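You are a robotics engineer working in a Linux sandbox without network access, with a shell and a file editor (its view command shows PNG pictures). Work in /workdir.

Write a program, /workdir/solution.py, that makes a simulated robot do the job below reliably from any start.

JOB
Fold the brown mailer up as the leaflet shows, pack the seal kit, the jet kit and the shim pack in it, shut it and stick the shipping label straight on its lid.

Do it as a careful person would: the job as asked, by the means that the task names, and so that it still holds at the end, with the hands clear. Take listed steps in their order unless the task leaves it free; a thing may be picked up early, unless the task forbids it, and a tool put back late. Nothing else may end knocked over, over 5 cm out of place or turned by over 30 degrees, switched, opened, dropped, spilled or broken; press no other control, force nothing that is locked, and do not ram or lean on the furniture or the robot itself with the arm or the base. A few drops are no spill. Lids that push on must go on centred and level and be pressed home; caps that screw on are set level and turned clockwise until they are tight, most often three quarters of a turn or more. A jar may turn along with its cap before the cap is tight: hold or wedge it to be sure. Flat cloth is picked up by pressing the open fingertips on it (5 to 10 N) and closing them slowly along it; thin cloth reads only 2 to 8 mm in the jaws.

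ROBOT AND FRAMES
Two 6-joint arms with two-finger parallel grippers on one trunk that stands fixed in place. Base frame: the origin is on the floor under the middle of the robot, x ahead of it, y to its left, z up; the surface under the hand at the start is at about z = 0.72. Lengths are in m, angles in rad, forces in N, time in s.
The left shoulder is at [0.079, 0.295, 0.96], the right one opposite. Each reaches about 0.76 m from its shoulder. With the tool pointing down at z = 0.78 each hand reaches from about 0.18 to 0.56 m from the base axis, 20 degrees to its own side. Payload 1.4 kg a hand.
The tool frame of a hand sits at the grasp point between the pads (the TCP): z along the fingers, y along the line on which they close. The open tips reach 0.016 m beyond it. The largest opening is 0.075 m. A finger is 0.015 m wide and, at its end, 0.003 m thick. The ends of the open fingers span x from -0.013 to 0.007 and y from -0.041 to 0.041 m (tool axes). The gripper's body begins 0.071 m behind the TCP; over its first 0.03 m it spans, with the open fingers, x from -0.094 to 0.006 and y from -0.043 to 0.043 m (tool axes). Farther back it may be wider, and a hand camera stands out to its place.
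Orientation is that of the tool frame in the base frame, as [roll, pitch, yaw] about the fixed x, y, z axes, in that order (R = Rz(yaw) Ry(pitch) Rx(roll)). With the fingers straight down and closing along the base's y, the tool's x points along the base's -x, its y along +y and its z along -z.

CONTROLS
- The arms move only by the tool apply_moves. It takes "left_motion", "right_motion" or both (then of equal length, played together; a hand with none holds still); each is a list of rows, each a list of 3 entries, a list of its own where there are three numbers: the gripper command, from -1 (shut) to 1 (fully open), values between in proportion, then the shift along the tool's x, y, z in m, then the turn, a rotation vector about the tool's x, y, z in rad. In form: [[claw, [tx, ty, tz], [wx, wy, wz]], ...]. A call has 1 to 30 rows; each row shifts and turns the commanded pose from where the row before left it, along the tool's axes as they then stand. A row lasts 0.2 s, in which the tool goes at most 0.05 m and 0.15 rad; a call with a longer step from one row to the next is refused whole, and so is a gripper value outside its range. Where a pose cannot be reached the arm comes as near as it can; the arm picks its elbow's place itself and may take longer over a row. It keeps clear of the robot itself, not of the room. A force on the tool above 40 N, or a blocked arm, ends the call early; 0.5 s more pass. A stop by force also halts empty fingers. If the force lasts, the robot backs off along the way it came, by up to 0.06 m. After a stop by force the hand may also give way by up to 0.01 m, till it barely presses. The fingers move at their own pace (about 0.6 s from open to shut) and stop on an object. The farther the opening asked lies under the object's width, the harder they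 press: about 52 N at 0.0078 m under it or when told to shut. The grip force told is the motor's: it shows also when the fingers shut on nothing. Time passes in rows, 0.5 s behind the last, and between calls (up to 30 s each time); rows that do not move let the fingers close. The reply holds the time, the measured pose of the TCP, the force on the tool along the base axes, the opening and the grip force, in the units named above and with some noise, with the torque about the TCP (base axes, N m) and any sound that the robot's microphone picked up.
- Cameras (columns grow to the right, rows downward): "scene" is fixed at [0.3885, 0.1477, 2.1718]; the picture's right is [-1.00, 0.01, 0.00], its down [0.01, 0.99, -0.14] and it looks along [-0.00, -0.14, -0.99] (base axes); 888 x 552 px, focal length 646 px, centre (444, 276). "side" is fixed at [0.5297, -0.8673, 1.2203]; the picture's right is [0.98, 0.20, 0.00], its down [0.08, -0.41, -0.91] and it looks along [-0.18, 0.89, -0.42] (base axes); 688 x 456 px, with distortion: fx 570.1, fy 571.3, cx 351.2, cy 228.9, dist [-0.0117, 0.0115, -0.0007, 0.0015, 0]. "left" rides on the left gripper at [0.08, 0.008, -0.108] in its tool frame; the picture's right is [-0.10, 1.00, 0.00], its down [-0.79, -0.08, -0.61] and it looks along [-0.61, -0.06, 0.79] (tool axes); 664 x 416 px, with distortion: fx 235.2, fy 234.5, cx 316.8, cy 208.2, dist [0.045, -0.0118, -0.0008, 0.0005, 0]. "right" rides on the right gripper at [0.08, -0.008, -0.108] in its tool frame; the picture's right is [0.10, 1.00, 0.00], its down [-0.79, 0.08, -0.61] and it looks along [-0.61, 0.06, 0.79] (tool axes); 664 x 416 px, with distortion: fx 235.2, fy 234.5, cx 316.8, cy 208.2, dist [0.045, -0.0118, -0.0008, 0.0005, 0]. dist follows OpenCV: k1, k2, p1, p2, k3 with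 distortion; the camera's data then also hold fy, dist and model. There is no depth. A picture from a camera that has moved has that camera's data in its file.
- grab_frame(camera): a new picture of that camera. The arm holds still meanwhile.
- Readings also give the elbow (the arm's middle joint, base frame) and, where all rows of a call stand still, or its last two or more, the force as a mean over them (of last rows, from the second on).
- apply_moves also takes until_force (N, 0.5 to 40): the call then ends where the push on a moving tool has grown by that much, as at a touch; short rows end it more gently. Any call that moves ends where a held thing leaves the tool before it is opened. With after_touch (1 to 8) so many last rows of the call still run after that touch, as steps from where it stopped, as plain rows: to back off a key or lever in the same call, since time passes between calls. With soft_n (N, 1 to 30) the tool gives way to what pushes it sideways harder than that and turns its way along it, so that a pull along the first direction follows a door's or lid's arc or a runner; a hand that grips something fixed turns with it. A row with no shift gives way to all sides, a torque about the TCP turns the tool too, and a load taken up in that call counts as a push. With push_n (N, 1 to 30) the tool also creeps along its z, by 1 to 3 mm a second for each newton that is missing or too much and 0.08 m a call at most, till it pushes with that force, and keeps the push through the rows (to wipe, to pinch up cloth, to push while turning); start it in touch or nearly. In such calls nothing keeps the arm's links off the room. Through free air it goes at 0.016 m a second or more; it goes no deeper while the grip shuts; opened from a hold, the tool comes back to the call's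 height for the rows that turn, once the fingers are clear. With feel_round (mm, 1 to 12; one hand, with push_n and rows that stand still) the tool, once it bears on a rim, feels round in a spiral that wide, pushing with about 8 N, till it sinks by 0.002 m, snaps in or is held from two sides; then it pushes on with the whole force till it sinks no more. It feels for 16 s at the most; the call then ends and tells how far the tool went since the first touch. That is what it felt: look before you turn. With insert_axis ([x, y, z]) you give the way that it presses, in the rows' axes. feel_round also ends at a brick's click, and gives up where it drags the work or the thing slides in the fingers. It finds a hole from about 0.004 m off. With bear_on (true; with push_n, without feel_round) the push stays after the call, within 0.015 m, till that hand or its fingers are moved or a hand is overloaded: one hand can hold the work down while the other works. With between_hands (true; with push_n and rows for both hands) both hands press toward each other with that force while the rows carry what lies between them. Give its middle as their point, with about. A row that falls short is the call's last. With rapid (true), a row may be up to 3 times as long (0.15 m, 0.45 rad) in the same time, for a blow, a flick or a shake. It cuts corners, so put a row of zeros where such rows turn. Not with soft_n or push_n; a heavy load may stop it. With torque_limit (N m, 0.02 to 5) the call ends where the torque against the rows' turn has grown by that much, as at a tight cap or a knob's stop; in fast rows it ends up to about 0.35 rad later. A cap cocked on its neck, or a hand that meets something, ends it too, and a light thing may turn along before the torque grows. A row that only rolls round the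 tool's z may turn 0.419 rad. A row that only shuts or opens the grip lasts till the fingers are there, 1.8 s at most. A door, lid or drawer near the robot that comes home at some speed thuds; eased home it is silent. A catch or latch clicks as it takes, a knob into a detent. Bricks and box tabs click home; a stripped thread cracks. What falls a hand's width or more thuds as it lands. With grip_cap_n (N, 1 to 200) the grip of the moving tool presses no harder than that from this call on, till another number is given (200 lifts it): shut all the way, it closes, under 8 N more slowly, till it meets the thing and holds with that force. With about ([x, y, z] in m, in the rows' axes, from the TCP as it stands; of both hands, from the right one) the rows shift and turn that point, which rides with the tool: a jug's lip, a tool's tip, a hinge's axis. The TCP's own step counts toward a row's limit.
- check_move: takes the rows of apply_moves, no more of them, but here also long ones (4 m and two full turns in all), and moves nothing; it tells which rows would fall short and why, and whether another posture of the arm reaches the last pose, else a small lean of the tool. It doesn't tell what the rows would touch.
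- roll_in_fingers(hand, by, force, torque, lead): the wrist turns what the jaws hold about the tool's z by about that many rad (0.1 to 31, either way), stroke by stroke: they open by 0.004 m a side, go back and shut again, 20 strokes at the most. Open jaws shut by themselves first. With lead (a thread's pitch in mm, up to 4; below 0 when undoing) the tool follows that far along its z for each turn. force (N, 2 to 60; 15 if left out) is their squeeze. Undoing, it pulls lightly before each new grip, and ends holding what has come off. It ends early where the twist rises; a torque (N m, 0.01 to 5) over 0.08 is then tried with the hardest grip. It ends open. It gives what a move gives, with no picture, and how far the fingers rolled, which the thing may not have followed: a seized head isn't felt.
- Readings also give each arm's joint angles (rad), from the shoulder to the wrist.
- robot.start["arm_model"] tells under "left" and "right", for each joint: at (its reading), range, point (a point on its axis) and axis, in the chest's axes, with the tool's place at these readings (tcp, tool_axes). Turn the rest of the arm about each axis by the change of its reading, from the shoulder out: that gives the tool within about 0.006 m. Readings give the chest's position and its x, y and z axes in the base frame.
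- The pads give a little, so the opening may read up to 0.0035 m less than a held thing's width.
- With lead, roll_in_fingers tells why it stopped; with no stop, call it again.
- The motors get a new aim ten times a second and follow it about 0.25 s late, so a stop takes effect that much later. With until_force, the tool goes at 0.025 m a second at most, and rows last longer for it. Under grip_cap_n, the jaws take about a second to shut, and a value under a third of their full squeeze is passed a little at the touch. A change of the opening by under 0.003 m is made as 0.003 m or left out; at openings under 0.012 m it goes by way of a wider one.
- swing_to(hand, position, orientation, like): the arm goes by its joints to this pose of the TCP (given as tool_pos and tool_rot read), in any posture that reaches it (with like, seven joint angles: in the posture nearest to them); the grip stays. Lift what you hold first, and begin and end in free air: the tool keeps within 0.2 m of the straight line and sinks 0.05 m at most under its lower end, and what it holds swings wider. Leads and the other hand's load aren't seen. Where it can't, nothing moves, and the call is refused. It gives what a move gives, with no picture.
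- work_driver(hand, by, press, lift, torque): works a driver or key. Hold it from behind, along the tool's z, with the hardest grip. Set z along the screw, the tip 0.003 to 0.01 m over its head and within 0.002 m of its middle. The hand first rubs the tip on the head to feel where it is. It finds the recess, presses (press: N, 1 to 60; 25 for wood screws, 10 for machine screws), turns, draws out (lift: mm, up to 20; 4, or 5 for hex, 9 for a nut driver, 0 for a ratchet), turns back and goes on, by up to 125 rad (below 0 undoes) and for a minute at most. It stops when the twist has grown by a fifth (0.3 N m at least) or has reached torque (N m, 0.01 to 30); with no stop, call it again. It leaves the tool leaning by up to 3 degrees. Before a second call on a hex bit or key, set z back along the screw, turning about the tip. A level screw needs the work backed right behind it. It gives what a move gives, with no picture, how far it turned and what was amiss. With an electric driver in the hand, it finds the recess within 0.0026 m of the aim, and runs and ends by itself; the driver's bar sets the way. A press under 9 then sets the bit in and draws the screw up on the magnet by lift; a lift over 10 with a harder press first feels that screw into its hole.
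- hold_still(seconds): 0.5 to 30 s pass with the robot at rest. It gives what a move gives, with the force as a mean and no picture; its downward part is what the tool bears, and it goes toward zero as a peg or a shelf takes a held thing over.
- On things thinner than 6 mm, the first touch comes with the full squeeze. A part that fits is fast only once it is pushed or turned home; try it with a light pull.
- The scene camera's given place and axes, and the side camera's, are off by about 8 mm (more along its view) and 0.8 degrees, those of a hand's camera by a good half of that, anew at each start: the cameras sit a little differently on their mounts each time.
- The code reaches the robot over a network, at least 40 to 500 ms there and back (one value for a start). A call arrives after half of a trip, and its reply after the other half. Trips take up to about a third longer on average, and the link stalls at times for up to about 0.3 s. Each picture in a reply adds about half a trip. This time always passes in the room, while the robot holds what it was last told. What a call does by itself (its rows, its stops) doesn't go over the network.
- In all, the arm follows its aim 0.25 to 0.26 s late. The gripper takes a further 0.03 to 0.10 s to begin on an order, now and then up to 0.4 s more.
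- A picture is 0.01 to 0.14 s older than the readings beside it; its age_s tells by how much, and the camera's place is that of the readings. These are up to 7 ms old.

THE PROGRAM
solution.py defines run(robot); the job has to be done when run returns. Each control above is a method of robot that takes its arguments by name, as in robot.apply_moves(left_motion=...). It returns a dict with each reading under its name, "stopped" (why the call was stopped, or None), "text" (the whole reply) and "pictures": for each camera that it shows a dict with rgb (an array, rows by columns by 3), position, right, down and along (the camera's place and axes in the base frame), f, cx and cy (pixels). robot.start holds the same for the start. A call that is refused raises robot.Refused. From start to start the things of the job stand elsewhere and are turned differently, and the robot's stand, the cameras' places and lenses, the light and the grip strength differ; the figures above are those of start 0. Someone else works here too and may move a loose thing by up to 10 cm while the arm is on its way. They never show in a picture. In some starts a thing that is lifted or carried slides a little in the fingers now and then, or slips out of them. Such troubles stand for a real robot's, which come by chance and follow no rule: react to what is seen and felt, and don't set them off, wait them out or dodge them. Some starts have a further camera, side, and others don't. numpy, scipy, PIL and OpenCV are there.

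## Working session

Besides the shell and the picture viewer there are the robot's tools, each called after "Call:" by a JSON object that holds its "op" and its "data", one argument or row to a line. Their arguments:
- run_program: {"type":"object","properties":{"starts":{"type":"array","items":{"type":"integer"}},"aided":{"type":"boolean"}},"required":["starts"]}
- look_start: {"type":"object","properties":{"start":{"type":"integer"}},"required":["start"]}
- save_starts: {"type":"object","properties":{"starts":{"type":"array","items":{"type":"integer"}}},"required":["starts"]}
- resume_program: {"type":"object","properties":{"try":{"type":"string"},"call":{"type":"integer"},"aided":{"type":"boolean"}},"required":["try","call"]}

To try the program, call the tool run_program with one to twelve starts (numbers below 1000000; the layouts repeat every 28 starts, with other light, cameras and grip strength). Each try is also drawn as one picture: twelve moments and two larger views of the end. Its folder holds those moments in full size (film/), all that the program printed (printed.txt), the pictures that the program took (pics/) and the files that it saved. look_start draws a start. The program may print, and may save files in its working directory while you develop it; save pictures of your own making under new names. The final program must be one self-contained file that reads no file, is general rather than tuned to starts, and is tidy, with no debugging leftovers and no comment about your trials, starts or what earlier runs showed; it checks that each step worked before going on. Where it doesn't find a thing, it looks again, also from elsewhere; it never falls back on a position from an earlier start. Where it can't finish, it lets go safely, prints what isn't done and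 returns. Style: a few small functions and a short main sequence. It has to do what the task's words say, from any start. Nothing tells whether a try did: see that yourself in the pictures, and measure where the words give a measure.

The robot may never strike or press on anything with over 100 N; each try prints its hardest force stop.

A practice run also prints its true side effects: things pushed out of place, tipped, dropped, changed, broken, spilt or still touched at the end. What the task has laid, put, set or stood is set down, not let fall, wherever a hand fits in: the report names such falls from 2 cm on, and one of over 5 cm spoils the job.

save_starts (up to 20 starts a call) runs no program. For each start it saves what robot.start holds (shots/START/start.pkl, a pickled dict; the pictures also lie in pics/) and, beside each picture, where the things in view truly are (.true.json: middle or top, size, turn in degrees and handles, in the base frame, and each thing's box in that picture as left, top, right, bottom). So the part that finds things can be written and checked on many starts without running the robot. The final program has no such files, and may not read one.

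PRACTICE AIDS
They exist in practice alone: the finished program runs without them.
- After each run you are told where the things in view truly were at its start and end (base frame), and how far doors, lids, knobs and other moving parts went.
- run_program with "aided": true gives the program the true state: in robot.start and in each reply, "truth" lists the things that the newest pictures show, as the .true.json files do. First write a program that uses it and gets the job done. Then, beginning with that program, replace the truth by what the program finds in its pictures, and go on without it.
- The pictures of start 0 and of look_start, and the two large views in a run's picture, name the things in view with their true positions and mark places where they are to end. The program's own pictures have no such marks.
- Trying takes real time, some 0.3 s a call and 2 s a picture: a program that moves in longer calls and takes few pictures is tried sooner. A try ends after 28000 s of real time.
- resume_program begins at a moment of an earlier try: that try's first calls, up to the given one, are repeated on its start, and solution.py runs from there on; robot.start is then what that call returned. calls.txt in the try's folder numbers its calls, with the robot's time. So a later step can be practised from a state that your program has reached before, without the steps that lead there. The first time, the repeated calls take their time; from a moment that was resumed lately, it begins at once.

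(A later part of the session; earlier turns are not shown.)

```bash
cd /workdir; wc -l src/*.py; cat src/b_arm.py
```

```text
  175 src/a_geo.py
  135 src/b_arm.py
  177 src/c_see.py
   96 src/d_find.py
  196 src/e_bot.py
  193 src/f_prepare.py
  383 src/g_fold.py
  338 src/h_finish.py
 1693 total
# ---------------------------------------------------------------- arms

@dataclass
class Way:
    """A waypoint of the fingertips, and the force with which the tool is to push there."""
    tip: np.ndarray
    R: np.ndarray
    gap: float
    force: np.ndarray
    contact: np.ndarray     # where that force acts: from the fingertips, in the tool's axes
    rows: int               # the least number of rows on the way there
    pace: float             # the longest step of a row
    give: float             # how far the tool may be turned from R where the arm cannot do better

    def seen_from(self, pose):
        origin, axes = frame(pose)
        return replace(self, tip=origin + axes @ self.tip, R=axes @ self.R, force=axes @ self.force)

    def shifted(self, shift, **changes):
        return replace(self, tip=self.tip + shift, **changes)


def at(tip, R, gap=OPEN, finger=None, force=(0, 0, 0), rows=1, pace=.035, grip=None, palm=0, give=8):
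    """A waypoint. With finger (a direction), tip places the finger on that side; grip overrides the gap told."""
    y = 0 if finger is None else np.sign(R[:, 1] @ finger) * gap / 2
    return Way(np.array(tip, float) - R[:, 1] * y, R, gap if grip is None else grip, np.array(force, float),
               np.array([0, y, -palm]), rows, pace, give)


class Arm:
    """Kinematics of one arm, and what it was last told."""

    def __init__(self, start, name):
        model, chest = start['arm_model'][name], np.array(start['chest position'])
        self.name = name
        self.zero = np.array(model['at'])[JOINTS]
        self.range = np.array(model['range'])[JOINTS] + [.03, -.03]
        self.points = np.array(model['point'])[JOINTS] + chest
        self.axes = np.array(model['axis'])[JOINTS]
        self.axes /= np.linalg.norm(self.axes, axis=1)[:, None]
        self.tcp = np.array(model['tcp']) + chest
        self.tool = Rotation.from_matrix(np.array(model['tool_axes']).T).as_matrix()
        self.offset = np.zeros(6)           # true joint angles less their readings, without the sag
        self.shift = np.zeros(3)            # true place of the shoulder less the model's
        self.gap = OPEN
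        self.reset(start)

    def reset(self, reply):
        """Take the readings for the command."""
        self.q = self.told = self.read(reply)
        self.force, self.contact = np.zeros(3), np.zeros(3)

    def read(self, reply):
        return np.array(reply[self.name + '_joint angles'])[JOINTS]

    def chain(self, q):
        """The TCP, the tool's axes, and a point and the axis of each joint."""
        R, t, points, axes = np.eye(3), np.zeros(3), [], []
        for point, axis, angle in zip(self.points, self.axes, q - self.zero):
            points.append(R @ point + t)
            axes.append(R @ axis)
            T = turn(axis * angle)
            t, R = t + R @ (point - T @ point), R @ T
        return R @ self.tcp + t, R @ self.tool, np.array(points), np.array(axes)

    def sag(self, q):
        p, R, points, axes = self.chain(q)
        middles = np.vstack([(points[1:4] + points[2:5]) / 2, points[5], p + R @ [-.03, 0, -.09]])
        levers = np.einsum('jki,ji->jk', middles - points[:, None], np.cross(-Z, axes))
        return SAG * (np.triu(levers, -1) @ WEIGHTS)

    def tip(self, q):
        """Where the point between the fingertips truly is at these readings, and the tool's axes."""
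        p, R = self.chain(q + self.offset + self.sag(q))[:2]
        return p + self.shift + R[:, 2] * TIP, R

    def solve(self, tip, R, q, give):
        """The readings near q that put the fingertips there, turned no more than give from R; None if there are none."""
        def step(J):
            return np.linalg.solve(J.T @ J + 3e-5 * np.eye(6), J.T @ np.r_[miss, .04 * twist])

        for i in range(40):
            if i % 4 == 0:
                bend = self.offset + self.sag(q)
            p, R0, points, axes = self.chain(q + bend)
            p = p + R0[:, 2] * TIP
            miss, twist = tip - self.shift - p, turn_vector(R @ R0.T)
            J = np.vstack([np.cross(axes, p - points).T, .04 * axes.T])
            change = step(J)
            change = step(J * (np.where(change > 0, self.range[:, 1] - q, q - self.range[:, 0]) > 1e-6))
            if np.abs(change).max() < 3e-4:
                break
            q = np.clip(q + change * min(1, .3 / np.abs(change).max()), *self.range.T)
        return q if np.linalg.norm(miss) < give / 2500 and np.linalg.norm(twist) < np.radians(give) else None

    def loaded(self, q, force, contact):
        """The command that makes the soft joints, standing at q, push with this force at that point of the tool."""
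        p, R, points, axes = self.chain(q + self.offset)
        return q + np.cross(axes, p + R @ (contact + TIP * Z) - points) @ force / STIFFNESS

    def plan(self, ways):
        """Rows of (posture, command, gap, force, contact, number of the waypoint) that lead through these waypoints."""
        q, told, force, contact, plan = self.q, self.told, self.force, self.contact, []
        tip, R = self.tip(q)
        for number, way in enumerate(ways):
            twist = turn_vector(R.T @ way.R)
            n = int(np.ceil(max(way.rows, np.linalg.norm(way.tip - tip) / way.pace, np.linalg.norm(twist) / .13,
                                np.linalg.norm((way.force - force) * [1, 1, .4]) / 4)))
            for share in np.arange(1, n + 1) / n:
                q = self.solve(tip + (way.tip - tip) * share, R @ turn(twist * share), q, way.give if share == 1 else FREE)
                if q is None:
                    raise Upset(f'the {self.name} hand cannot reach')
                load = force + (way.force - force) * share, contact + (way.contact - contact) * share
                command = self.loaded(q, *load)
                shift, spin = self.step(told, command)
                m = int(max(np.linalg.norm(shift) / .046, np.linalg.norm(spin) / .14)) + 1
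                plan += [(q, told + (command - told) * j / m, way.gap, *load, number) for j in range(1, m + 1)]
                told = command
            tip, R, force, contact = way.tip, way.R, way.force, way.contact
        return plan

    def step(self, q0, q1):
        (p0, R0), (p1, R1) = self.chain(q0)[:2], self.chain(q1)[:2]
        return R0.T @ (p1 - p0), turn_vector(R0.T @ R1)

    def rows(self, plan):
        """The plan as rows for apply_moves; from here on the arm counts as told so."""
        rows = []
        for row in plan:
            shift, spin = self.step(self.told, row[1])
            self.q, self.told, self.gap, self.force, self.contact, _ = row
            rows.append([float(2 * self.gap / OPEN - 1), shift.tolist(), spin.tolist()])
        return rows
```

```bash
cd /workdir; cat src/g_fold.py
```

```text
# ---------------------------------------------------------------- folding

def press(bot, s, u, v, R, gap, force):
    """Hold the blank down with the fingertips."""
    bot.move(s, bot.rise(s, .12) + [at((u, v, .12), R, gap), at((u, v, .018), R, gap), at((u, v, .003), R, gap, pace=.01),
                                    at((u, v, .003), R, gap, force=-force * Z)])


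def straddle(bot, s, hinge, out, length, top, cap=12):
    """Raise a flap that lies flat: one finger bears on its crease, the other grips its edge, and the hand tips over."""
    gap, push = min(OPEN, length + .012), .012

    def lean(angle):
        aside = max(0, -angle) * slant
        return across(s, angle, aside) if out[0] else along(s, aside, angle)

    def outer(d, z, angle=7, **options):
        return at(hinge + out * d + Z * z, lean(angle), gap, out, **options)

    def inner(angle, **options):
        return at(hinge + out * (length - gap - push) + Z * .0027, lean(angle), gap, -out, **options)

    for slant in .35, .5, .65, .8, .95:
        if bot.reaches(s, inner(-top).shifted(-.012 * out + .015 * Z)):
            break
    bot.move(s, bot.rise(s, .1) + [outer(length + .008, .08), outer(length + .008, .012),
                                   outer(length + .008, -.001, force=-2 * Z, pace=.008)])
    for force in np.arange(3, 13, 1.5):
        bot.move(s, [outer(length - push, -.001, force=-2 * Z - force * out, rows=2)])
        slid = length - (bot.felt(s, out) - hinge) @ out
        if slid > .003:
            break
    hinge = hinge - slid * out
    seated = inner(2, force=-19 * Z - 2 * out, rows=3)
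    seated.contact *= .3
    try:
        bot.move(s, [seated, replace(seated, gap=gap - .005)], cap=cap)
        tipped = inner(-top, force=-19 * Z, grip=.79 * length)     # shut any further, the jaws would fold the flap too far
        bot.move(s, [inner(a, force=-19 * Z - out, grip=gap - .008) for a in (2, -4)] +
                 [inner(-10, force=-19 * Z, grip=tipped.gap), tipped, replace(tipped, rows=2)])
        bot.move(s, [inner(-top, force=-8 * Z, grip=OPEN, rows=2), inner(-top, grip=OPEN)], cap=200)
    except Upset:
        bot.move(s, [bot.here(s, gap=OPEN, rows=2)], cap=200)
    bot.move(s, [bot.here(s, .015 * Z), outer(length + .006, .06, 5, grip=OPEN)])


def bend_inner_wall(bot, s):
    name = HAND[s] + ' inner wall'

    def act():
        straddle(bot, s, np.array([s * .181, 0, 0]), s * U, .0695 * cos(bot.state[name] * .8), 36)
        bot.state[name] += 11

    bot.until(lambda: bot.state[name] > 17, act, [angles(name, 0, 60)], f'the {name} does not lift', 5)


def fold_over(bot, s, hinge, out, length, lean):
    """Get a finger under a lifted ear, and sweep the ear right over and flat."""
    def finger(d, z, angle, gap=OPEN, **options):
        return at(hinge + out * d + Z * z, lean(angle), gap, out, **options)

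    def push(a):
        return 3.2 * (Z * cos(a) - out * sin(a))

    def arc(a, angle=10, gap=.038, share=1., **options):
        r = length - .022
        return finger(r * cos(a) + HALF * sin(a), HALF + r * sin(a) - HALF * cos(a), angle, gap, force=share * push(a), **options)

    bot.move(s, [finger(length + .008, .1, 25), finger(length + .008, .03, 25), finger(length + .006, .005, 30),
                 finger(length - .016, .006, 30, pace=.012, force=.5 * push(60)),
                 finger(length * cos(40) - .013, length * sin(40) - .018, 30, pace=.012, force=.8 * push(50)),
                 arc(60, 25, .05, pace=.012), arc(85, 15, pace=.015, rows=2)])
    bot.move(s, [arc(a) for a in (100, 115, 130)])
    bot.move(s, [arc(145), arc(160), arc(178, share=1.8, rows=4)])
    bot.move(s, [arc(165, share=.5, rows=2), arc(140, share=.3), finger(-.022, .1, 10, .038)])


def fold_back_ear(bot, s):
    name, hinge = HAND[s] + ' back ear', np.array([s * .1, .09, 0])

    def act():
        if bot.state[name] < 9:
            straddle(bot, s, hinge, s * U, .058, 40, 10)
            bot.state[name] += 12
        else:
            press(bot, -s, -s * .06, .06, along(-s, 22), OPEN, 20)
            fold_over(bot, s, hinge, s * U, .058, lambda a: across(s, a, max(0, a - 5) * .8))
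            bot.state[name] = 92

    bot.until(lambda: bot.state[name] > 72, act, [angles(name, 0, 130)], f'the {name} does not fold', 6)


def ear_grip(s, wall, front, gap=0, down=0, inward=0, **options):
    """The hand at a back ear, with the back wall at that angle."""
    tip = np.array([s * .099, .0615, HALF]) + .054 * (V * cos(wall + 45) + Z * sin(wall + 45))
    return at(tip, across(s, 0, front), gap, force=-down * Z - s * inward * U, **options)


def take_ear(bot, s, wall, front, aside=0):
    opened = ear_grip(s, wall, front, .06).shifted(s * aside * U)
    over = opened.shifted(.05 * Z - .01 * V, R=across(s, 0, front + 8))
    bot.move(s, bot.rise(s) + [over.shifted(.02 * Z), over, opened, replace(opened, rows=2), ear_grip(s, wall, front, rows=4)], cap=200)
    if not .001 < bot.width(s) < .006:
        raise Upset('missed the ear')


def turn_wall(s, start, end, front):
    return [ear_grip(s, a, front + a - start + 4 * min(1, (a - start) / 10), down=4) for a in np.linspace(start, end, 6)]


def leave_ear(bot, s):
    bot.move(s, [bot.here(s, gap=.03, rows=3), bot.here(s, (s * .01, -.03, .05), gap=.03)])


def front_wall_x(bot):
    """Where the blank must lie for a finger to reach the table in front of it."""
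    return max(.4, table_front(bot) + .16)


def rolling_y(bot):
    """Nearer to the robot the feeder is less in the way, and the blank lies more to the middle."""
    return min(bot.line, max(.02, bot.line - .038))


def crease_back_wall(bot):
    """Stand the back wall up by its ears, hand over hand, so that it stays part of the way up, and slide the blank on."""
    def act():
        take_ear(bot, 1, bot.state['back wall'], -6)
        bot.move(1, turn_wall(1, bot.state['back wall'], 48, -6))
        bot.state['back wall'] = 46
        take_ear(bot, -1, 46, 4, .012)
        bot.state.update(zip(POSE_SPREAD, (front_wall_x(bot), bot.line, SQUARE)))
        bot.go({s: [ear_grip(s, 47, front, down=1, rows=rows) for rows in (8, 2)] for s, front in ((1, 45), (-1, 5))})
        leave_ear(bot, 1)
        bot.move(-1, turn_wall(-1, 46, 90, 4))
        bot.move(1, bot.rise(1) + [at((.2, .02, .14), across(1, 15, 15), .06)])
        bot.move(-1, [ear_grip(-1, a, a - 42, down=4) for a in (80, 70, 60, 50)])
        leave_ear(bot, -1)
        bot.state['back wall'] = 39

    choices = [angles('back wall', 0, 70)] + [angles(side + ' back ear', 60, 120) for side in HAND.values()]
    bot.until(lambda: bot.state['back wall'] > 27, act, choices, 'the back wall does not rise')


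def pinch(name, folds, u, v, toward, back, gap=0, z=0, **options):
    """The jaws about a panel at (u, v) of the flat blank; the fingers point toward, the hand's back points back."""
    R, t = panel_frames(folds)[name]
    return at(t + R @ [u, v, z], R @ np.c_[-back, np.cross(back, toward), toward], gap, **options)


def overfold_front_wall(bot, s):
    """Pinch the lifted front wall, turn it inwards and press it down on the base, so that it springs back to upright."""
    def grip(a, gap=0, lag=0, **options):
        way = pinch('front wall', {'front wall': a}, s * .03, -.1175, V * cos(15) - s * U * sin(15), -s * U * cos(15) - V * sin(15))
        return at(way.tip, rx(lag) @ way.R, gap, -V * sin(a) - Z * cos(a), **options)

    def bear(a, lean, force, back=0, gap=.032, **options):
        return at(on_panel('front wall', {'front wall': a}, s * .03, -.1175, -HALF), rx(41 - lean) @ grip(131).R, gap, -V,
                  force=-force * Z + back * V, **options)

    start = max(bot.state['front wall'], 58)
    if bot.state['front wall'] < 50:
        bot.move(s, bot.rise(s) + [at((s * .03, v, z), grip(58).R, .05, -V, pace=pace)
                                   for v, z, pace in ((-.142, .06, .035), (-.135, .013, .02), (-.118, .011, .008))])
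        bot.move(s, [grip(a, lag=a - 58, rows=2) for a in (30, 45, 58)] + [grip(58, rows=2, force=-4 * Z)])
    else:
        opened = replace(grip(start), gap=.04)
        bot.move(s, bot.rise(s) + [opened.shifted(.05 * Z), opened, replace(opened, rows=3), grip(start, rows=4)])
    if not .001 < bot.width(s) < .007:
        raise Upset('missed the front wall')
    bot.move(s, [grip(a, force=-5 * Z) for a in np.linspace(start, 90, 4)[1:]])
    pulled = grip(90, force=-2 * Z - 2 * V, pace=.02)
    bot.move(s, [pulled, replace(pulled, rows=2)], (max(.345, table_front(bot) + .085), rolling_y(bot), bot.state['yaw']))
    x, y, _ = place(bot.felt(s) - grip(90).tip, bot.pose)
    bot.state.update({'x': x, 'y': y, 'front wall': 129})
    bot.move(s, [grip(a, force=-6 * Z) for a in (90, 100, 110, 120, 131, 131)])
    bot.look(sides=(-s,))
    press(bot, -s, -s * .117, .036, across(-s, 0, 18), OPEN, 20)
    bot.state.update({'front wall': 88, 'left front ear': -40, 'right front ear': -40})
    bot.move(s, [bear(131, 41, 6, 3.5, 0, rows=2), bear(133, 41, 6, 4, .01, rows=2), bear(136, 38, 7, 4.5, .02, rows=2)])
    bot.move(s, [bear(139, 28, 9, 4.5), bear(141, 10, 14, 5)])
    bot.move(s, [bear(146, 8, 24, 5, rows=2), bear(150, 8, 32, 4, rows=2), bear(156, 8, 31, 3, rows=3), bear(160, 8, 30, 2, rows=2),
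                 bear(160, 8, 12, 1, rows=2), bear(150, 8, 4, 1), bear(130, 8, 2, 1), bear(110, 5, 1, 1), bear(88, 0, 0)])
    bot.move(s, [bear(84, 0, 0, 0, .05), at((s * .03, -.0615, .13), bear(86, 0, 0).R, .05)])


def fold_front_wall(bot):
    def act():
        if bot.state['front wall'] > 16:
            if bot.state['x'] < .428:
                bring_mailer(bot, .442)
            return overfold_front_wall(bot, s)
        if not front_wall_x(bot) - .014 < bot.state['x'] < .445:
            bring_mailer(bot, front_wall_x(bot))
        straddle(bot, s, np.array([s * .04, -.0615, 0]), -V, .071 - bot.state['front wall'] / 4000, 38)
        bot.state['front wall'] += 11

    s = 1 if bot.line < .01 else -1
    choices = [angles('front wall', 0, 120), [{side + ' front ear': a for side in HAND.values()} for a in range(-70, 11, 10)]]
    bot.until(lambda: bot.state['front wall'] > 83, act, choices, 'the front wall does not stay up', 7)


def fold_front_ear(bot, s):
    name = HAND[s] + ' front ear'

    def grip(a, gap=0, depth=.018, r=.038, **options):
        wall = np.interp(a, [24, 50], [bot.state['front wall'], min(bot.state['front wall'], 87)])
        return pinch(name, {'front wall': wall, name: a}, s * (.1 + r), depth - .13, V, s * U, gap, **options)

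    def act():
        press(bot, -s, -s * .155, 0, across(-s, 0, 10), .03, 12)
        start = max(bot.state[name], 24)
        if bot.state[name] < 0:
            bot.move(s, [grip(20, OPEN, depth, .014, z=-.028, pace=pace) for depth, pace in ((-.06, .035), (.018, .02))])
            bot.move(s, [grip(20, .06, z=-.004), grip(24, rows=4)])
        else:
            bot.move(s, [grip(start, .06, -.06), grip(start, .06), grip(start, .06, rows=3), grip(start, rows=4)])
        if not .001 < bot.width(s) < .007:
            raise Upset('missed the ear')
        bot.move(s, [grip(a, force=-1.5 * Z) for a in np.linspace(start, 165, 11)] + [grip(165, rows=8)])
        bot.move(s, [grip(a) for a in np.linspace(165, 95, 5)] + [grip(95, .03, rows=3), grip(95, .03, -.05)])
        bot.state[name] = 91

    bot.until(lambda: bot.state[name] > 70, act, [angles(name, -70, 125), angles('front wall', 75, 100)], f'the {name} does not fold')


def side_folds(s, outer, top, inner):
    return {f'{HAND[s]} {name}': a for name, a in (('outer wall', outer), ('wall top', top), ('inner wall', inner))}


def roll_finger(s, outer, bend, lean, gap, r=.029, normal=3, tangent=0):
    """The inner finger on the inner wall's outside, r from its crease, while the side is rolled up."""
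    top, slope, share = np.interp(bend, [0, 55, 140, 180], [0, 14, 95, 90]), outer + bend, np.clip((outer - 15) / 60, 0, 1)
    tip = on_panel(HAND[s] + ' inner wall', side_folds(s, outer, top, bend - top), s * (.181 + r), -.015 + .023 * share, -HALF)
    force = normal * (Z * cos(slope) - s * U * sin(slope)) + tangent * (Z * sin(slope) + s * U * cos(slope))
    return at(tip + s * U * .003 * np.clip((180 - slope) / 60, 0, 1), across(s, lean, 25 + 14 * share), gap, -s * U,
              force=force, pace=.014)


def clamp(s, gap, force=0, z=.015, v=.022, **options):
    return at((s * .102, v, z), across(s, -4, 40), gap, force=-force * Z, palm=.09, **options)


def roll_side(bot, s, holder, anchor):
    """Scoop the side up and roll its inner wall over the ears. holder(wall, push) gives the other hand's waypoint."""
    def scoop(u, z, **options):
        return at((s * u, -.015, z), across(s, 42, 25), 0, **options)

    outer, top, inner = (bot.state[name] for name in side_folds(s, 0, 0, 0))
    if outer < 25:
        approach = [scoop(.2635, .1), scoop(.2655, .014), scoop(.2635, .006, rows=2), scoop(.2385, .006, pace=.012),
                    scoop(.218, .013, pace=.01, force=1.5 * Z - 2 * s * U), scoop(.2, .025, pace=.01, force=2 * Z - 2 * s * U)]
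        rising = [(85, 3, [(15, 48, 38, 0), (25, 44, 34, 0), (35, 42, 30, 0), (50, 42, 25, 0), (65, 40, 20, 0), (78, 42, 15, .03, .026)]),
                  (86, 4, [(88, 55, 10, .05, .026, 4), (90, 75, 8, .06, .028, 5, 1)]),
                  (88, 4, [(90, 95, 6, .065, .034, 5, 1), (90, 115, 4, .065, .042, 5, 1)])]
    else:                                   # it has sprung half open: take its corner between the jaws
        touch = roll_finger(s, outer, top + inner, 42, .068, .04, 0)
        approach = [touch.shifted(.03 * s * U + .06 * Z, pace=.035), touch.shifted(.02 * s * U + .015 * Z), touch]
        rising = [(85, 3, [(max(outer, 52), 112, 40, .062, .042, 1), (56, 112, 36, .05, .042, 1, 2), (72, 112, 22, .048, .042, 1, 3)]),
                  (88, 4, [(88, 115, 6, .046, .042, 2, 3), (90, 122, 4, .046, .044, 3, 2)])]
    bot.go({s: approach, -s: [holder(85, 0)] * 3 + [holder(85, 2)]}, {-s: anchor})
    for wall, push, stages in rising + [(89, 0, [(90, 130, 2, .06, .046, 4), (90, 145, 0, .05, .05, 4)]),
                                        (89, 0, [(90, 160, -2, .035, .052, 3), (90, 172, -4, .02, .052, 1)])]:
        bot.go({s: [roll_finger(s, *stage) for stage in stages], -s: [holder(wall, push)]}, {-s: anchor})
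    bot.state.update({**side_folds(s, 90, 85, 95), 'back wall': 90, 'front wall': 90})
    bot.move(s, [clamp(s, .02, 0, .02, rows=2), clamp(s, 0, 0, .02, rows=6)], cap=25)
    if not .006 < bot.width(s) < .02:
        raise Upset('the inner wall did not go in')


def latch_side(bot, s):
    """Close the jaws just so far that the inner wall's tabs stand over their slots, and press with the palm till they click.

    A wider gap leaves the tabs on the floor, and in a narrower one the walls rub too hard to slide; so the gap is varied.
    """
    clicks, gap = bot.clicks, .0126
    bot.move(s, [clamp(s, .015, 0, .02, rows=3), clamp(s, .015, rows=2), clamp(s, .015, 10, rows=3), clamp(s, .015, 16, rows=3)], cap=30)
    for force in np.minimum(np.arange(23, 53), 30):
        if bot.clicks > clicks:
            break
        with suppress(Upset):
            bot.move(s, [clamp(s, gap + .004, rows=3), clamp(s, gap, rows=5)])
            squeeze = bot.reply[HAND[s] + '_gripper_force']
            bot.move(s, [clamp(s, gap, force, rows=4), clamp(s, gap, force, rows=4)])
            gap = gap - .0007 if squeeze < 9 else min(gap + .001 + squeeze / 7000, .014)
    bot.move(s, [clamp(s, .015, 16, rows=2), clamp(s, .015, 24, rows=2), clamp(s, .015, 24, rows=5)])
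    bot.move(s, [clamp(s, .015, rows=3), clamp(s, .03, rows=3), clamp(s, .03, 0, .1, -.02)], cap=200)


def side_choices(s):
    return [[side_folds(s, *folds) for folds in [(90, 85, 95), (0, 0, 20), (15, 5, 30), (35, 20, 45), (50, 40, 60), (70, 55, 80)]],
            angles('back wall', 30, 95)]


def side_stands(bot, s):
    return bot.state[HAND[s] + ' outer wall'] > 80 and bot.state['back wall'] > 80


def fold_left_side(bot):
    """The right hand holds the back wall up by its right ear while the left hand rolls the left side."""
    def act():
        anchor, start = bot.pose, bot.state['back wall']
        take_ear(bot, 1, start, start - 41)
        bot.move(1, turn_wall(1, start, 82, start - 41))
        bot.state['back wall'] = 83
        bot.look(angles('back wall', 70, 95), sides=(-1,))
        roll_side(bot, -1, lambda wall, push: ear_grip(1, wall, wall - 38, down=4, inward=push, rows=3), anchor)
        latch_side(bot, -1)
        bot.move(1, [ear_grip(1, 89, 51, .03, rows=3), ear_grip(1, 89, 51, .03).shifted((0, -.03, .08))], anchor)

    bot.until(lambda: side_stands(bot, -1), act, side_choices(-1), 'the left side does not lock')


def wall_grip(gap=0, z=.035, **options):
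    return at((-.101, .005, z), across(-1, -3, 32), gap, **options)


def take_wall(bot):
    bot.move(-1, bot.rise(-1) + [wall_grip(.04, .11), wall_grip(.04), wall_grip(.04, rows=2), wall_grip(rows=5)], cap=10)
    if not .005 < bot.width(-1) < .016:
        raise Upset('missed the side wall')


def carry_box(bot, target):
    """Slide the box, which the left hand holds by its side wall."""
    poses = path(bot.pose, target, 3)
    if not near(poses[0], target, .008, 2):
        ways = [wall_grip(force=-1.5 * Z, pace=.012, rows=2).seen_from(pose) for pose in [*poses, poses[-1]]]
        bot.state.update(zip(POSE_SPREAD, poses[-1]))
        bot.move(-1, [way.shifted(-TABLE * Z) for way in ways], WORLD)


def leave_wall(bot, pose=None):
    bot.move(-1, [wall_grip(rows=2), wall_grip(.04, rows=3), wall_grip(.04, .11)], pose, cap=200)


def fold_right_side(bot):
    """The left hand holds the finished side, clear of the feeder, while the right hand rolls the right side."""
    def act():
        take_wall(bot)
        x, y = rim_of(FEEDER, bot.things['label'])
        carry_box(bot, np.array([.395, max(bot.line, (y + np.interp(x, [.43, .46, .5, .7], [.44, .38, .38, .18])).max()), SQUARE]))
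        anchor = bot.pose
        bot.move(-1, [wall_grip(force=-8 * Z)])
        bot.look(sides=(1,))
        roll_side(bot, 1, lambda wall, push: wall_grip(force=-8 * Z + .6 * push * U, rows=3), anchor)
        nearer = V * min(0, -bot.state['y'])  # an arm that is stretched out cannot press hard
        bot.move(-1, [wall_grip(force=-2 * Z)], anchor)
        bot.state['y'], anchor = bot.state['y'] + nearer[1], anchor + nearer
        bot.go({s: [way, replace(way, rows=3)] for s, way in
                ((1, clamp(1, 0, 0, .02, pace=.012)), (-1, wall_grip(force=-2 * Z, pace=.012)))}, {-1: anchor})
        bot.move(-1, [wall_grip(force=-8 * Z)], anchor)
        latch_side(bot, 1)
        leave_wall(bot, anchor)

    bot.until(lambda: side_stands(bot, 1), act, side_choices(1), 'the right side does not lock')


def bring_box(bot):
    """Stand the box where both hands reach it well."""
    target = np.array([.415, 0, SQUARE])

    def act():
        bot.stand_back([1], *target[:2])
        take_wall(bot)
        carry_box(bot, target)
        leave_wall(bot)

    bot.until(lambda: near(bot.pose, target, .012, 4), act, [angles('lid', -20, 20)], 'the box does not move')


def seat_walls(bot):
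    """Press the tops of both side walls level with the palms."""
    try:
        bot.go({s: bot.rise(s) + [clamp(s, .04, 0, .11, -.02), clamp(s, .04, 0, .11, -.02, rows=2), clamp(s, .04, 0, .03),
                                  clamp(s, .018, rows=3)] for s in HAND})
        bot.go({s: [clamp(s, .018, 26), clamp(s, .018, 26, rows=10), clamp(s, .018, rows=4), clamp(s, .04, rows=3),
                    clamp(s, .04, 0, .11, -.02)] for s in HAND})
    except Upset:
        bot.back_off()
    bot.look()
```

```bash
cd /workdir; cat src/h_finish.py
```

```text
# ---------------------------------------------------------------- packing, shutting, labelling

SLOTS = {'seal kit': .054, 'jet kit': -.055, 'shim pack': 0}
GATE = (-.25, -.02, .12)                    # the way to and from the box leads round its left wing


def kit_grip(bot, kit):
    """How the left hand is to stand at this kit, in the kit's frame."""
    pose = bot.things[kit]
    ray = pose[:2] - shoulder(-1)
    bearing = np.degrees(np.arctan2(ray[1], ray[0])) - pose[2]
    direction = bearing - 10 + wrap(10 - bearing, 180)
    for tilt in 0, 8, 16, 24:
        for way in direction, direction + 180:
            R = heading(way, 32, tilt * np.sign(wrap(bearing - way)))
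            if bot.can(-1, [at((0, 0, .12), R), at(rz(bearing) @ (.012, 0, .015), R)], pose):
                return R
    raise GiveUp(f'the {kit} is out of reach')


def fetch_kit(bot, kit):
    """Pick the kit up; gives the hand's waypoint at it."""
    gap = KITS[kit][1] + .022
    bot.stand_back([1], *bot.pose[:2])
    bot.move(-1, bot.rise(-1, .12) + [at(GATE, across(1, 0, 32), gap)])
    R = kit_grip(bot, kit)
    bot.move(-1, [at((0, 0, .115), R, gap), at((0, 0, .115), R, gap, rows=2)], bot.things[kit])
    on_board = cv2.pointPolygonTest(place(BOARD[0], bot.things['board'])[:, :2].astype(np.float32), bot.things[kit][:2], False) > 0
    seen = confirmed(bot, kit, find_kit(bot.view(-1), kit, bot.things[kit], .03, PLANK * on_board))
    bot.things[kit] = np.array([*seen[:2], bot.things[kit][2] + wrap(seen[2] - bot.things[kit][2], 180)])
    down = at((0, 0, PLANK * on_board + .004), R, gap, pace=.01)
    bot.move(-1, [down.shifted(.03 * Z, pace=.02), down.shifted(.03 * Z, rows=2), down, replace(down, rows=3),
                  replace(down, gap=0, rows=6)], bot.things[kit], cap=15)
    if abs(bot.width(-1) - KITS[kit][1]) > .008:
        raise Upset(f'missed the {kit}')
    return down


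def stow_kit(bot, kit, down):
    u, gap = SLOTS[kit], KITS[kit][1] + .007
    R, z = across(1, -12 * np.sign(u), 32), .012 if u else .016
    bot.move(-1, [down.shifted(.03 * Z, gap=0, pace=.015), down.shifted(.1 * Z, gap=0, pace=.035)], bot.things[kit])
    bot.move(-1, [at(GATE, R, 0), at((u, -.003, .105), R, 0), at((u, -.003, .105), R, 0, rows=2)])
    bot.move(-1, [at((u, -.003, .035), R, 0, pace=.02), at((u, -.003, z), R, 0, pace=.008), at((u, -.003, z), R, 0, rows=2),
                  at((u, -.003, z), R, gap, rows=4)])
    bot.move(-1, [at((u, -.003, .04), R, gap, pace=.015), at((u, -.003, .11), R, gap), at((-.17, -.003, .12), R, gap)], cap=200)


def packed(bot, kit):
    """Whether the kit, as last seen, lies in the box."""
    u, v, _ = rz(-bot.state['yaw']) @ (bot.things[kit] - bot.pose)
    return abs(u) < .085 and abs(v) < .045


def pack(bot):
    survey(bot, *KITS)
    for kit in KITS:
        def act():
            try:
                stow_kit(bot, kit, fetch_kit(bot, kit))
            except Upset:
                if abs(bot.width(-1) - KITS[kit][1]) < .008 and not bot.arms[-1].gap:
                    bot.move(-1, [bot.here(-1, (0, 0, .02 - bot.here(-1).tip[2]), pace=.01)])
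                bot.back_off()
            survey(bot, *KITS)

        bot.until(lambda: packed(bot, kit), act, [], f'the {kit} does not go in', 4)


def tuck_grip(bot, s, angle=0, gap=0, r=.044, u=.012, **options):
    return pinch('tuck', {**bot.state, 'back wall': 90, 'tuck': angle}, s * u, .2515 + r,
                 -V * cos(40) - s * U * sin(40), V * sin(40) - s * U * cos(40), gap, **options)


def take_tuck(bot, s):
    """Hold the upright lid by its tuck flap, and press the box down by it."""
    opened = tuck_grip(bot, s, 0, .045)
    bot.move(s, bot.rise(s, .16) + [at((s * .16, 0, .26), opened.R, .045), tuck_grip(bot, s, 0, .045, .085, .045), replace(opened, rows=4),
                                    replace(opened, rows=2), tuck_grip(bot, s, rows=4), tuck_grip(bot, s, force=-8 * Z)], cap=200)
    if not .001 < bot.width(s) < .007:
        raise Upset('missed the tuck flap')


def leave_tuck(bot, s):
    bot.move(s, [tuck_grip(bot, s, rows=2), tuck_grip(bot, s, 0, .045, rows=3), tuck_grip(bot, s, 0, .045, .085, .055),
                 at((s * .2, 0, .24), along(s, 50), .05)])


def fold_wing(bot, s):
    """Sweep the wing forward with one finger, then squeeze it against the lid so that it stays folded."""
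    name = HAND[s] + ' wing'

    def finger(u, v, gap=.052, z=.142, **options):
        return at((s * u, v, z), along(s, 57), gap, -V, **options)

    def arc(a):
        return finger(.0915 + .046 * cos(a) + .003 * sin(a), .0615 - .046 * sin(a) + .005 * cos(a),
                      force=-3 * (V * cos(a) + s * U * sin(a)), pace=.012)

    def squeeze(gap, u=.06, **options):
        return finger(u, np.interp(gap, [.03, .045, OPEN], [.064, .069, .074]) - gap, gap, **options)

    def act():
        take_tuck(bot, -s)
        bot.move(s, [finger(.18, 0, z=.19), finger(.18, .078, z=.175), finger(.14, .078)])
        bot.move(s, [arc(a) for a in (0, 20, 40, 60, 75, 90)])
        bot.move(s, [squeeze(.045, .064, force=2 * (V - s * U), pace=.01), squeeze(.045, .064, force=2 * (V - s * U))])
        bot.move(s, [squeeze(gap) for gap in np.linspace(.04, .02, 5)] + [squeeze(.02, rows=4)])
        if bot.width(s) > .04:
            raise Upset('the wing is wedged between the fingers')
        bot.move(s, [squeeze(.02, rows=40)])     # the crease takes its set slowly
        bot.move(s, [squeeze(gap) for gap in (.037, .047, .06, OPEN, OPEN)] + [squeeze(OPEN, .08, z=.195, pace=.015), squeeze(OPEN, .17, z=.195)])
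        bot.state[name] = 87
        leave_tuck(bot, -s)

    bot.until(lambda: bot.state[name] > 77, act, [angles(name, 0, 110), angles('lid', -20, 20)], f'the {name} does not fold')


def on_tuck(lid, tuck, r, force=0, lean=45, gap=0, height=0, finger=-V, **options):
    """A right finger pushes on the tuck flap, r from its crease."""
    tip = on_panel('tuck', {'back wall': 90, 'lid': lid, 'tuck': tuck}, .008, .2515 + r, -HALF - height)
    return at(tip, along(1, 20, lean), gap, finger, force=-force * (V * cos(lid + tuck) + Z * sin(lid + tuck)), **options)


def lid_root(lid, force=0, height=0, **options):
    """The left fingertips push on the lid's outside, near its crease."""
    tip = on_panel('lid', {'back wall': 90, 'lid': lid}, -.012, .1556, -HALF)
    return at(tip + height * Z, along(-1, 45, -8), 0, force=-force * (Z + .5 * cos(lid) * V), **options)


def bend_tuck(bot):
    """Turn the tuck flap over and let go, so that it stays half folded."""
    upper = partial(on_tuck, finger=V)

    def act():
        take_tuck(bot, 1)
        bot.state['tuck'] = 53
        bot.move(1, [tuck_grip(bot, 1, a, force=-4 * Z) for a in np.linspace(0, 75, 6)])
        bot.move(1, [upper(2, 82, .044, 3.1, 72, .016, rows=2), upper(5, 96, .044, 4.8, 58, .03)])
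        bot.move(1, [upper(0, 70, .044, 1.7, 55, .03, pace=.012), upper(0, 50, .05, 0, 45, .03), upper(0, 50, .1, 0, 45, .03)])

    bot.until(lambda: bot.state['tuck'] > 40, act, [angles('tuck', 0, 70), angles('lid', -10, 20)], 'the tuck flap does not fold')


def touch_tuck(bot, r, gap=0):
    """Set a fingertip on the half folded tuck flap."""
    lid, tuck = bot.state['lid'], min(bot.state['tuck'], 55)
    over = on_tuck(lid, tuck, r, 0, 28, gap, .04)
    bot.move(1, bot.rise(1, over.tip[2] + .02) + [over.shifted(.02 * Z), over, replace(over, rows=2),
                                                  on_tuck(lid, tuck, r, 0, 28, gap, .002, pace=.01)])


def crease_lid(bot):
    """Push the lid half down by the root of its tuck flap and let it come back: from then on it moves easily."""
    def act():
        touch_tuck(bot, .02)
        bot.move(1, [on_tuck(a, 70, .02, 3.8, 30 + a / 3, pace=.008) for a in [*np.linspace(bot.state['lid'] + 4, 43, 4), 43]])
        bot.move(1, [on_tuck(30, 60, .02, 1.3, 38, pace=.012), on_tuck(20, 55, .02, 0, 35), on_tuck(20, 55, .02, 0, 35, height=.04)])
        bot.state.update({'lid': 20, 'tuck': 53})

    bot.until(lambda: bot.state['lid'] > 13, act, [angles('lid', 0, 50), angles('tuck', 40, 70)], 'the lid does not fold')


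def shut_lid(bot):
    """The left hand holds the box down. One right finger bends the tuck flap under, and the other pushes the lid down after it."""
    def fork(lid, tuck, gap, on_flap, on_top):
        way = on_tuck(lid, tuck, .036, on_flap, min(lid + tuck, 136) / 4 + 8, gap, rows=3)
        return replace(way, force=way.force - on_top * (V * cos(lid) + Z * sin(lid)))

    def top(lid, lean, gap, force=0, **options):
        return at(on_panel('lid', {'back wall': 90, 'lid': lid}, .008, .2235, -HALF), along(1, 20, lean), gap, V, force=-force * Z, **options)

    def act():
        rest = bot.state['lid']
        touch_tuck(bot, .036, .048)
        bot.move(1, [on_tuck(a, 64, .036, .09 * (a - rest), 20 + a / 3, .048, pace=.008) for a in np.linspace(rest, 44, 4)[1:]])
        bot.state['lid'] = 44
        bot.move(-1, [lid_root(44, rows=3).shifted((-.12, .02, .09)), lid_root(44, 0, .04), lid_root(44, 0, .04, rows=2),
                      lid_root(44, 0, .008, pace=.015), lid_root(44, 5, pace=.006)])
        for stage in [(42, 76, .048, 3, 0), (42, 90, .048, 4.5, 0), (44, 103, .042, 5, 0), (49, 110, .036, 5, 1.5),
                      (56, 111, .036, 4.5, 2.5), (63, 110, .036, 4.5, 2.5), (70, 108, .036, 4, 2.5)]:
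            bot.go({1: [fork(*stage)], -1: [lid_root(max(stage[0], 47), 7, rows=3)]})
        for lid, lean, gap, force in (71, 28, .042, 3), (75, 15, .055, 4), (90, 15, .055, 6):
            bot.go({1: [top(lid, lean, gap, force, rows=3)], -1: [lid_root(lid, 5, rows=3)]})
        bot.state.update({'lid': 90, 'tuck': 90, 'left wing': 90, 'right wing': 90})
        bot.go({1: [top(90, 15, .055, 12, rows=3), top(90, 15, .055, 12, rows=25)], -1: [lid_root(90, rows=2), lid_root(90, 0, .08)]})
        bot.move(1, [top(90, 15, .055, rows=3), top(90, 15, .055).shifted(.05 * Z, pace=.01)])

    choices = [[{'lid': lid, 'tuck': 55} for lid in range(0, 91, 5)] + [{'lid': lid, 'tuck': 95} for lid in range(70, 91, 5)]]
    bot.until(lambda: bot.state['lid'] > 84 and bot.state['tuck'] > 75, act, choices, 'the lid does not stay shut', 4)


LABEL_SPOT = np.array([.02, 0, 90])         # the label's pose on the lid, as the leaflet shows it


def label_grip(x, z, gap, pitch, yaw, **options):
    return at((x, 0, z), rz(yaw) @ level(pitch), gap, **options)


def peel_label(bot):
    """Pinch the label where it stands out from the feeder, and lift it off. Gives the fingers' pitch and yaw against it."""
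    def ways(pitch, yaw):
        return [label_grip(x, FEEDER_TOP + z, gap, pitch, yaw, **options) for x, z, gap, options in [
            (-.065, .09, .03, {}), (-.065, .015, .03, {}), (-.033, 0, .03, {'pace': .012}), (-.033, 0, .03, {'rows': 3}),
            (-.033, 0, 0, {'rows': 4}), (-.04, .015, 0, {'pace': .005}), (-.05, .09, 0, {})]]

    ray = bot.things['label'][:2] - shoulder(1)
    stand = (*bot.things['label'][:2], np.degrees(np.arctan2(ray[1], ray[0])))
    over = at((-.03, 0, FEEDER_TOP + .09), heading(0, np.interp(np.linalg.norm(ray), [.45, .6], [20, 40])), .03)
    bot.move(1, bot.rise(1, .17, stand) + [over, replace(over, rows=2)], stand)
    seen = confirmed(bot, 'label', find_label(bot.view(1), bot.things['label'], .03, 18))
    grips = sorted(((pitch, yaw) for pitch in (25, 32, 40, 46) for yaw in range(0, -41, -10)), key=lambda g: g[0] - g[1])
    grip = next((grip for grip in grips if bot.can(1, ways(*grip), seen)), None)
    if grip is None:
        raise GiveUp('the label is out of reach')
    bot.move(1, ways(*grip), seen, cap=200)
    return grip


def on_lid(bot):
    return np.array([*place((*LABEL_SPOT[:2], 0), bot.pose)[:2], bot.state['yaw'] + LABEL_SPOT[2]])


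def fetch_label(bot):
    """Bring the label over the lid and square its free end to it. Gives the hand's waypoints, and the pose to lead them by."""
    def hold(x, z, gap=0, steeper=0, **options):
        return label_grip(x, LID_TOP + z, gap, pitch + steeper, yaw, **options)

    bot.stand_back([-1], *bot.pose[:2])
    peeled, yaw = peel_label(bot)
    pitch = max(peeled + 8, 36)
    yaw *= cos(peeled) * cos(pitch)
    free_end = rectangle(.008, .024, -.03, .03)
    free_end[:, 2] = LID_TOP + .025 - free_end[:, 1] * sin(yaw) * sin(pitch) / cos(pitch)
    pose = target = on_lid(bot)
    bot.move(1, [hold(-.033, .09)], pose)
    for _ in range(3):
        bot.move(1, [hold(-.033, .07, pace=.015), hold(-.033, .07, rows=3)], pose)
        seen = find_label(bot.view(), target, .03, 24, 'card', free_end, 2, .6)
        if seen is None:
            break
        aside = rz(-target[2])[1] @ (place(free_end.mean(0), target) - place(free_end.mean(0), seen))
        pose = np.array([*place((0, aside, 0), pose)[:2], pose[2] + target[2] - seen[2]])
        if abs(aside) < .004 and abs(target[2] - seen[2]) < 2.5:
            break
    return hold, pose


def dab(v, z=0, force=0, u=0, **options):
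    return at((LABEL_SPOT[0] + u, v, LID_TOP + z), along(-1, 50, -22, 25), 0, force=-force * Z, **options)


def wipe(v, z=0, force=0, drag=0, **options):
    return at((LABEL_SPOT[0], v, LID_TOP + z), along(1, 25, 0, 45), 0, force=-force * Z - drag * V, **options)


def lay_label(bot, hold, pose):
    """The right hand lays the label on; the left presses it down and holds it while the right slides out."""
    bot.move(1, [hold(-.03, .025, pace=.008), hold(-.033, .004, pace=.006), hold(-.033, .004, rows=3)], pose)
    bot.move(-1, [dab(.035, .06), dab(.035, .015), dab(.035, pace=.008), dab(.035, 0, 8, rows=3), dab(.035, .01, rows=2),
                  dab(.018, .01), dab(.018, rows=2), dab(.018, 0, 8, rows=3), dab(.018, .01, rows=2),
                  dab(0, .01), dab(0, rows=2), dab(0, 0, 14, rows=3)])
    bot.move(1, [hold(-.033, .006, .01, rows=3), hold(-.055, .006, .01, 4, pace=.005), hold(-.055, .006, .01, 4, rows=3)], pose)
    bot.move(1, [hold(-.07, .006, .01, 12, pace=.01), hold(-.07, .025, .01, 12), hold(-.07, .035, .01, 12).shifted(-.07 * V)], pose)
    bot.move(1, [wipe(-.04, .06).shifted(.07 * U)])
    bot.move(-1, [dab(0, rows=3), dab(0, .02, pace=.01)])


def wipe_label(bot):
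    bot.move(-1, [dab(0, .05, u=-.08), dab(0, .012, u=-.08), dab(0, u=-.08, pace=.008), dab(0, 0, 15, u=-.08)])
    bot.move(1, [wipe(.02, .05), wipe(.035, .015), wipe(.035, pace=.008), wipe(.035, 0, 6), wipe(-.041, 0, 6, 5, pace=.008),
                 wipe(-.041, 0, 6, 5, rows=2), wipe(-.041, rows=2), wipe(-.041, .06)])
    bot.move(-1, [dab(0, u=-.08, rows=3), dab(0, .08, u=-.15)])


def stick_label(bot):
    seen = None
    for _ in range(4):
        wiped = True
        try:
            if seen is None:
                lay_label(bot, *fetch_label(bot))
            wipe_label(bot)
        except Upset:
            wiped = False
            bot.back_off()
        bot.look(angles('lid', 60, 95))
        seen = find_label(bot.view(), on_lid(bot), .05, 30, 'card', LABEL + LID_TOP * Z)
        if seen is None:
            survey(bot, 'label')
        elif wiped:
            break
    if seen is None or not near(seen, on_lid(bot), .015, 6):
        raise GiveUp('the label does not lie straight on the lid')


# ---------------------------------------------------------------- the job

def both_sides(step):
    return lambda bot: [step(bot, s) for s in HAND]


STEPS = [
    ('find the things', size_up),
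    ('slide the board out of the way', park_board),
    ('lay the blank square', lambda bot: bring_mailer(bot, np.clip(table_front(bot) + .15, .31, .335))),
    ('crease the inner walls', both_sides(bend_inner_wall)),
    ('fold the back ears', both_sides(fold_back_ear)),
    ('crease the back wall', crease_back_wall),
    ('fold the front wall', fold_front_wall),
    ('fold the front ears', both_sides(fold_front_ear)),
    ('square the blank again', lambda bot: bring_mailer(bot, .395, rolling_y(bot))),
    ('roll the left side', fold_left_side),
    ('roll the right side', fold_right_side),
    ('stand the box ready', lambda bot: (bring_box(bot), seat_walls(bot))),
    ('pack the kits', pack),
    ('fold the wings', both_sides(fold_wing)),
    ('crease the tuck flap', bend_tuck),
    ('crease the lid', crease_lid),
    ('shut the lid', shut_lid),
    ('stick the label on', stick_label),
    ('put the board back', put_board_back)]


def work(bot, steps):
    for i, (_, step) in enumerate(steps):
        try:
            step(bot)
        except (GiveUp, Upset, bot.robot.Refused) as reason:
            bot.back_off()
            print(f'Stopped: {reason}. Not done:', '; '.join(name for name, _ in steps[i:]))
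            return


def run(robot):
    bot = Bot(robot)
    work(bot, STEPS[:-1])
    work(bot, STEPS[-1:])
```

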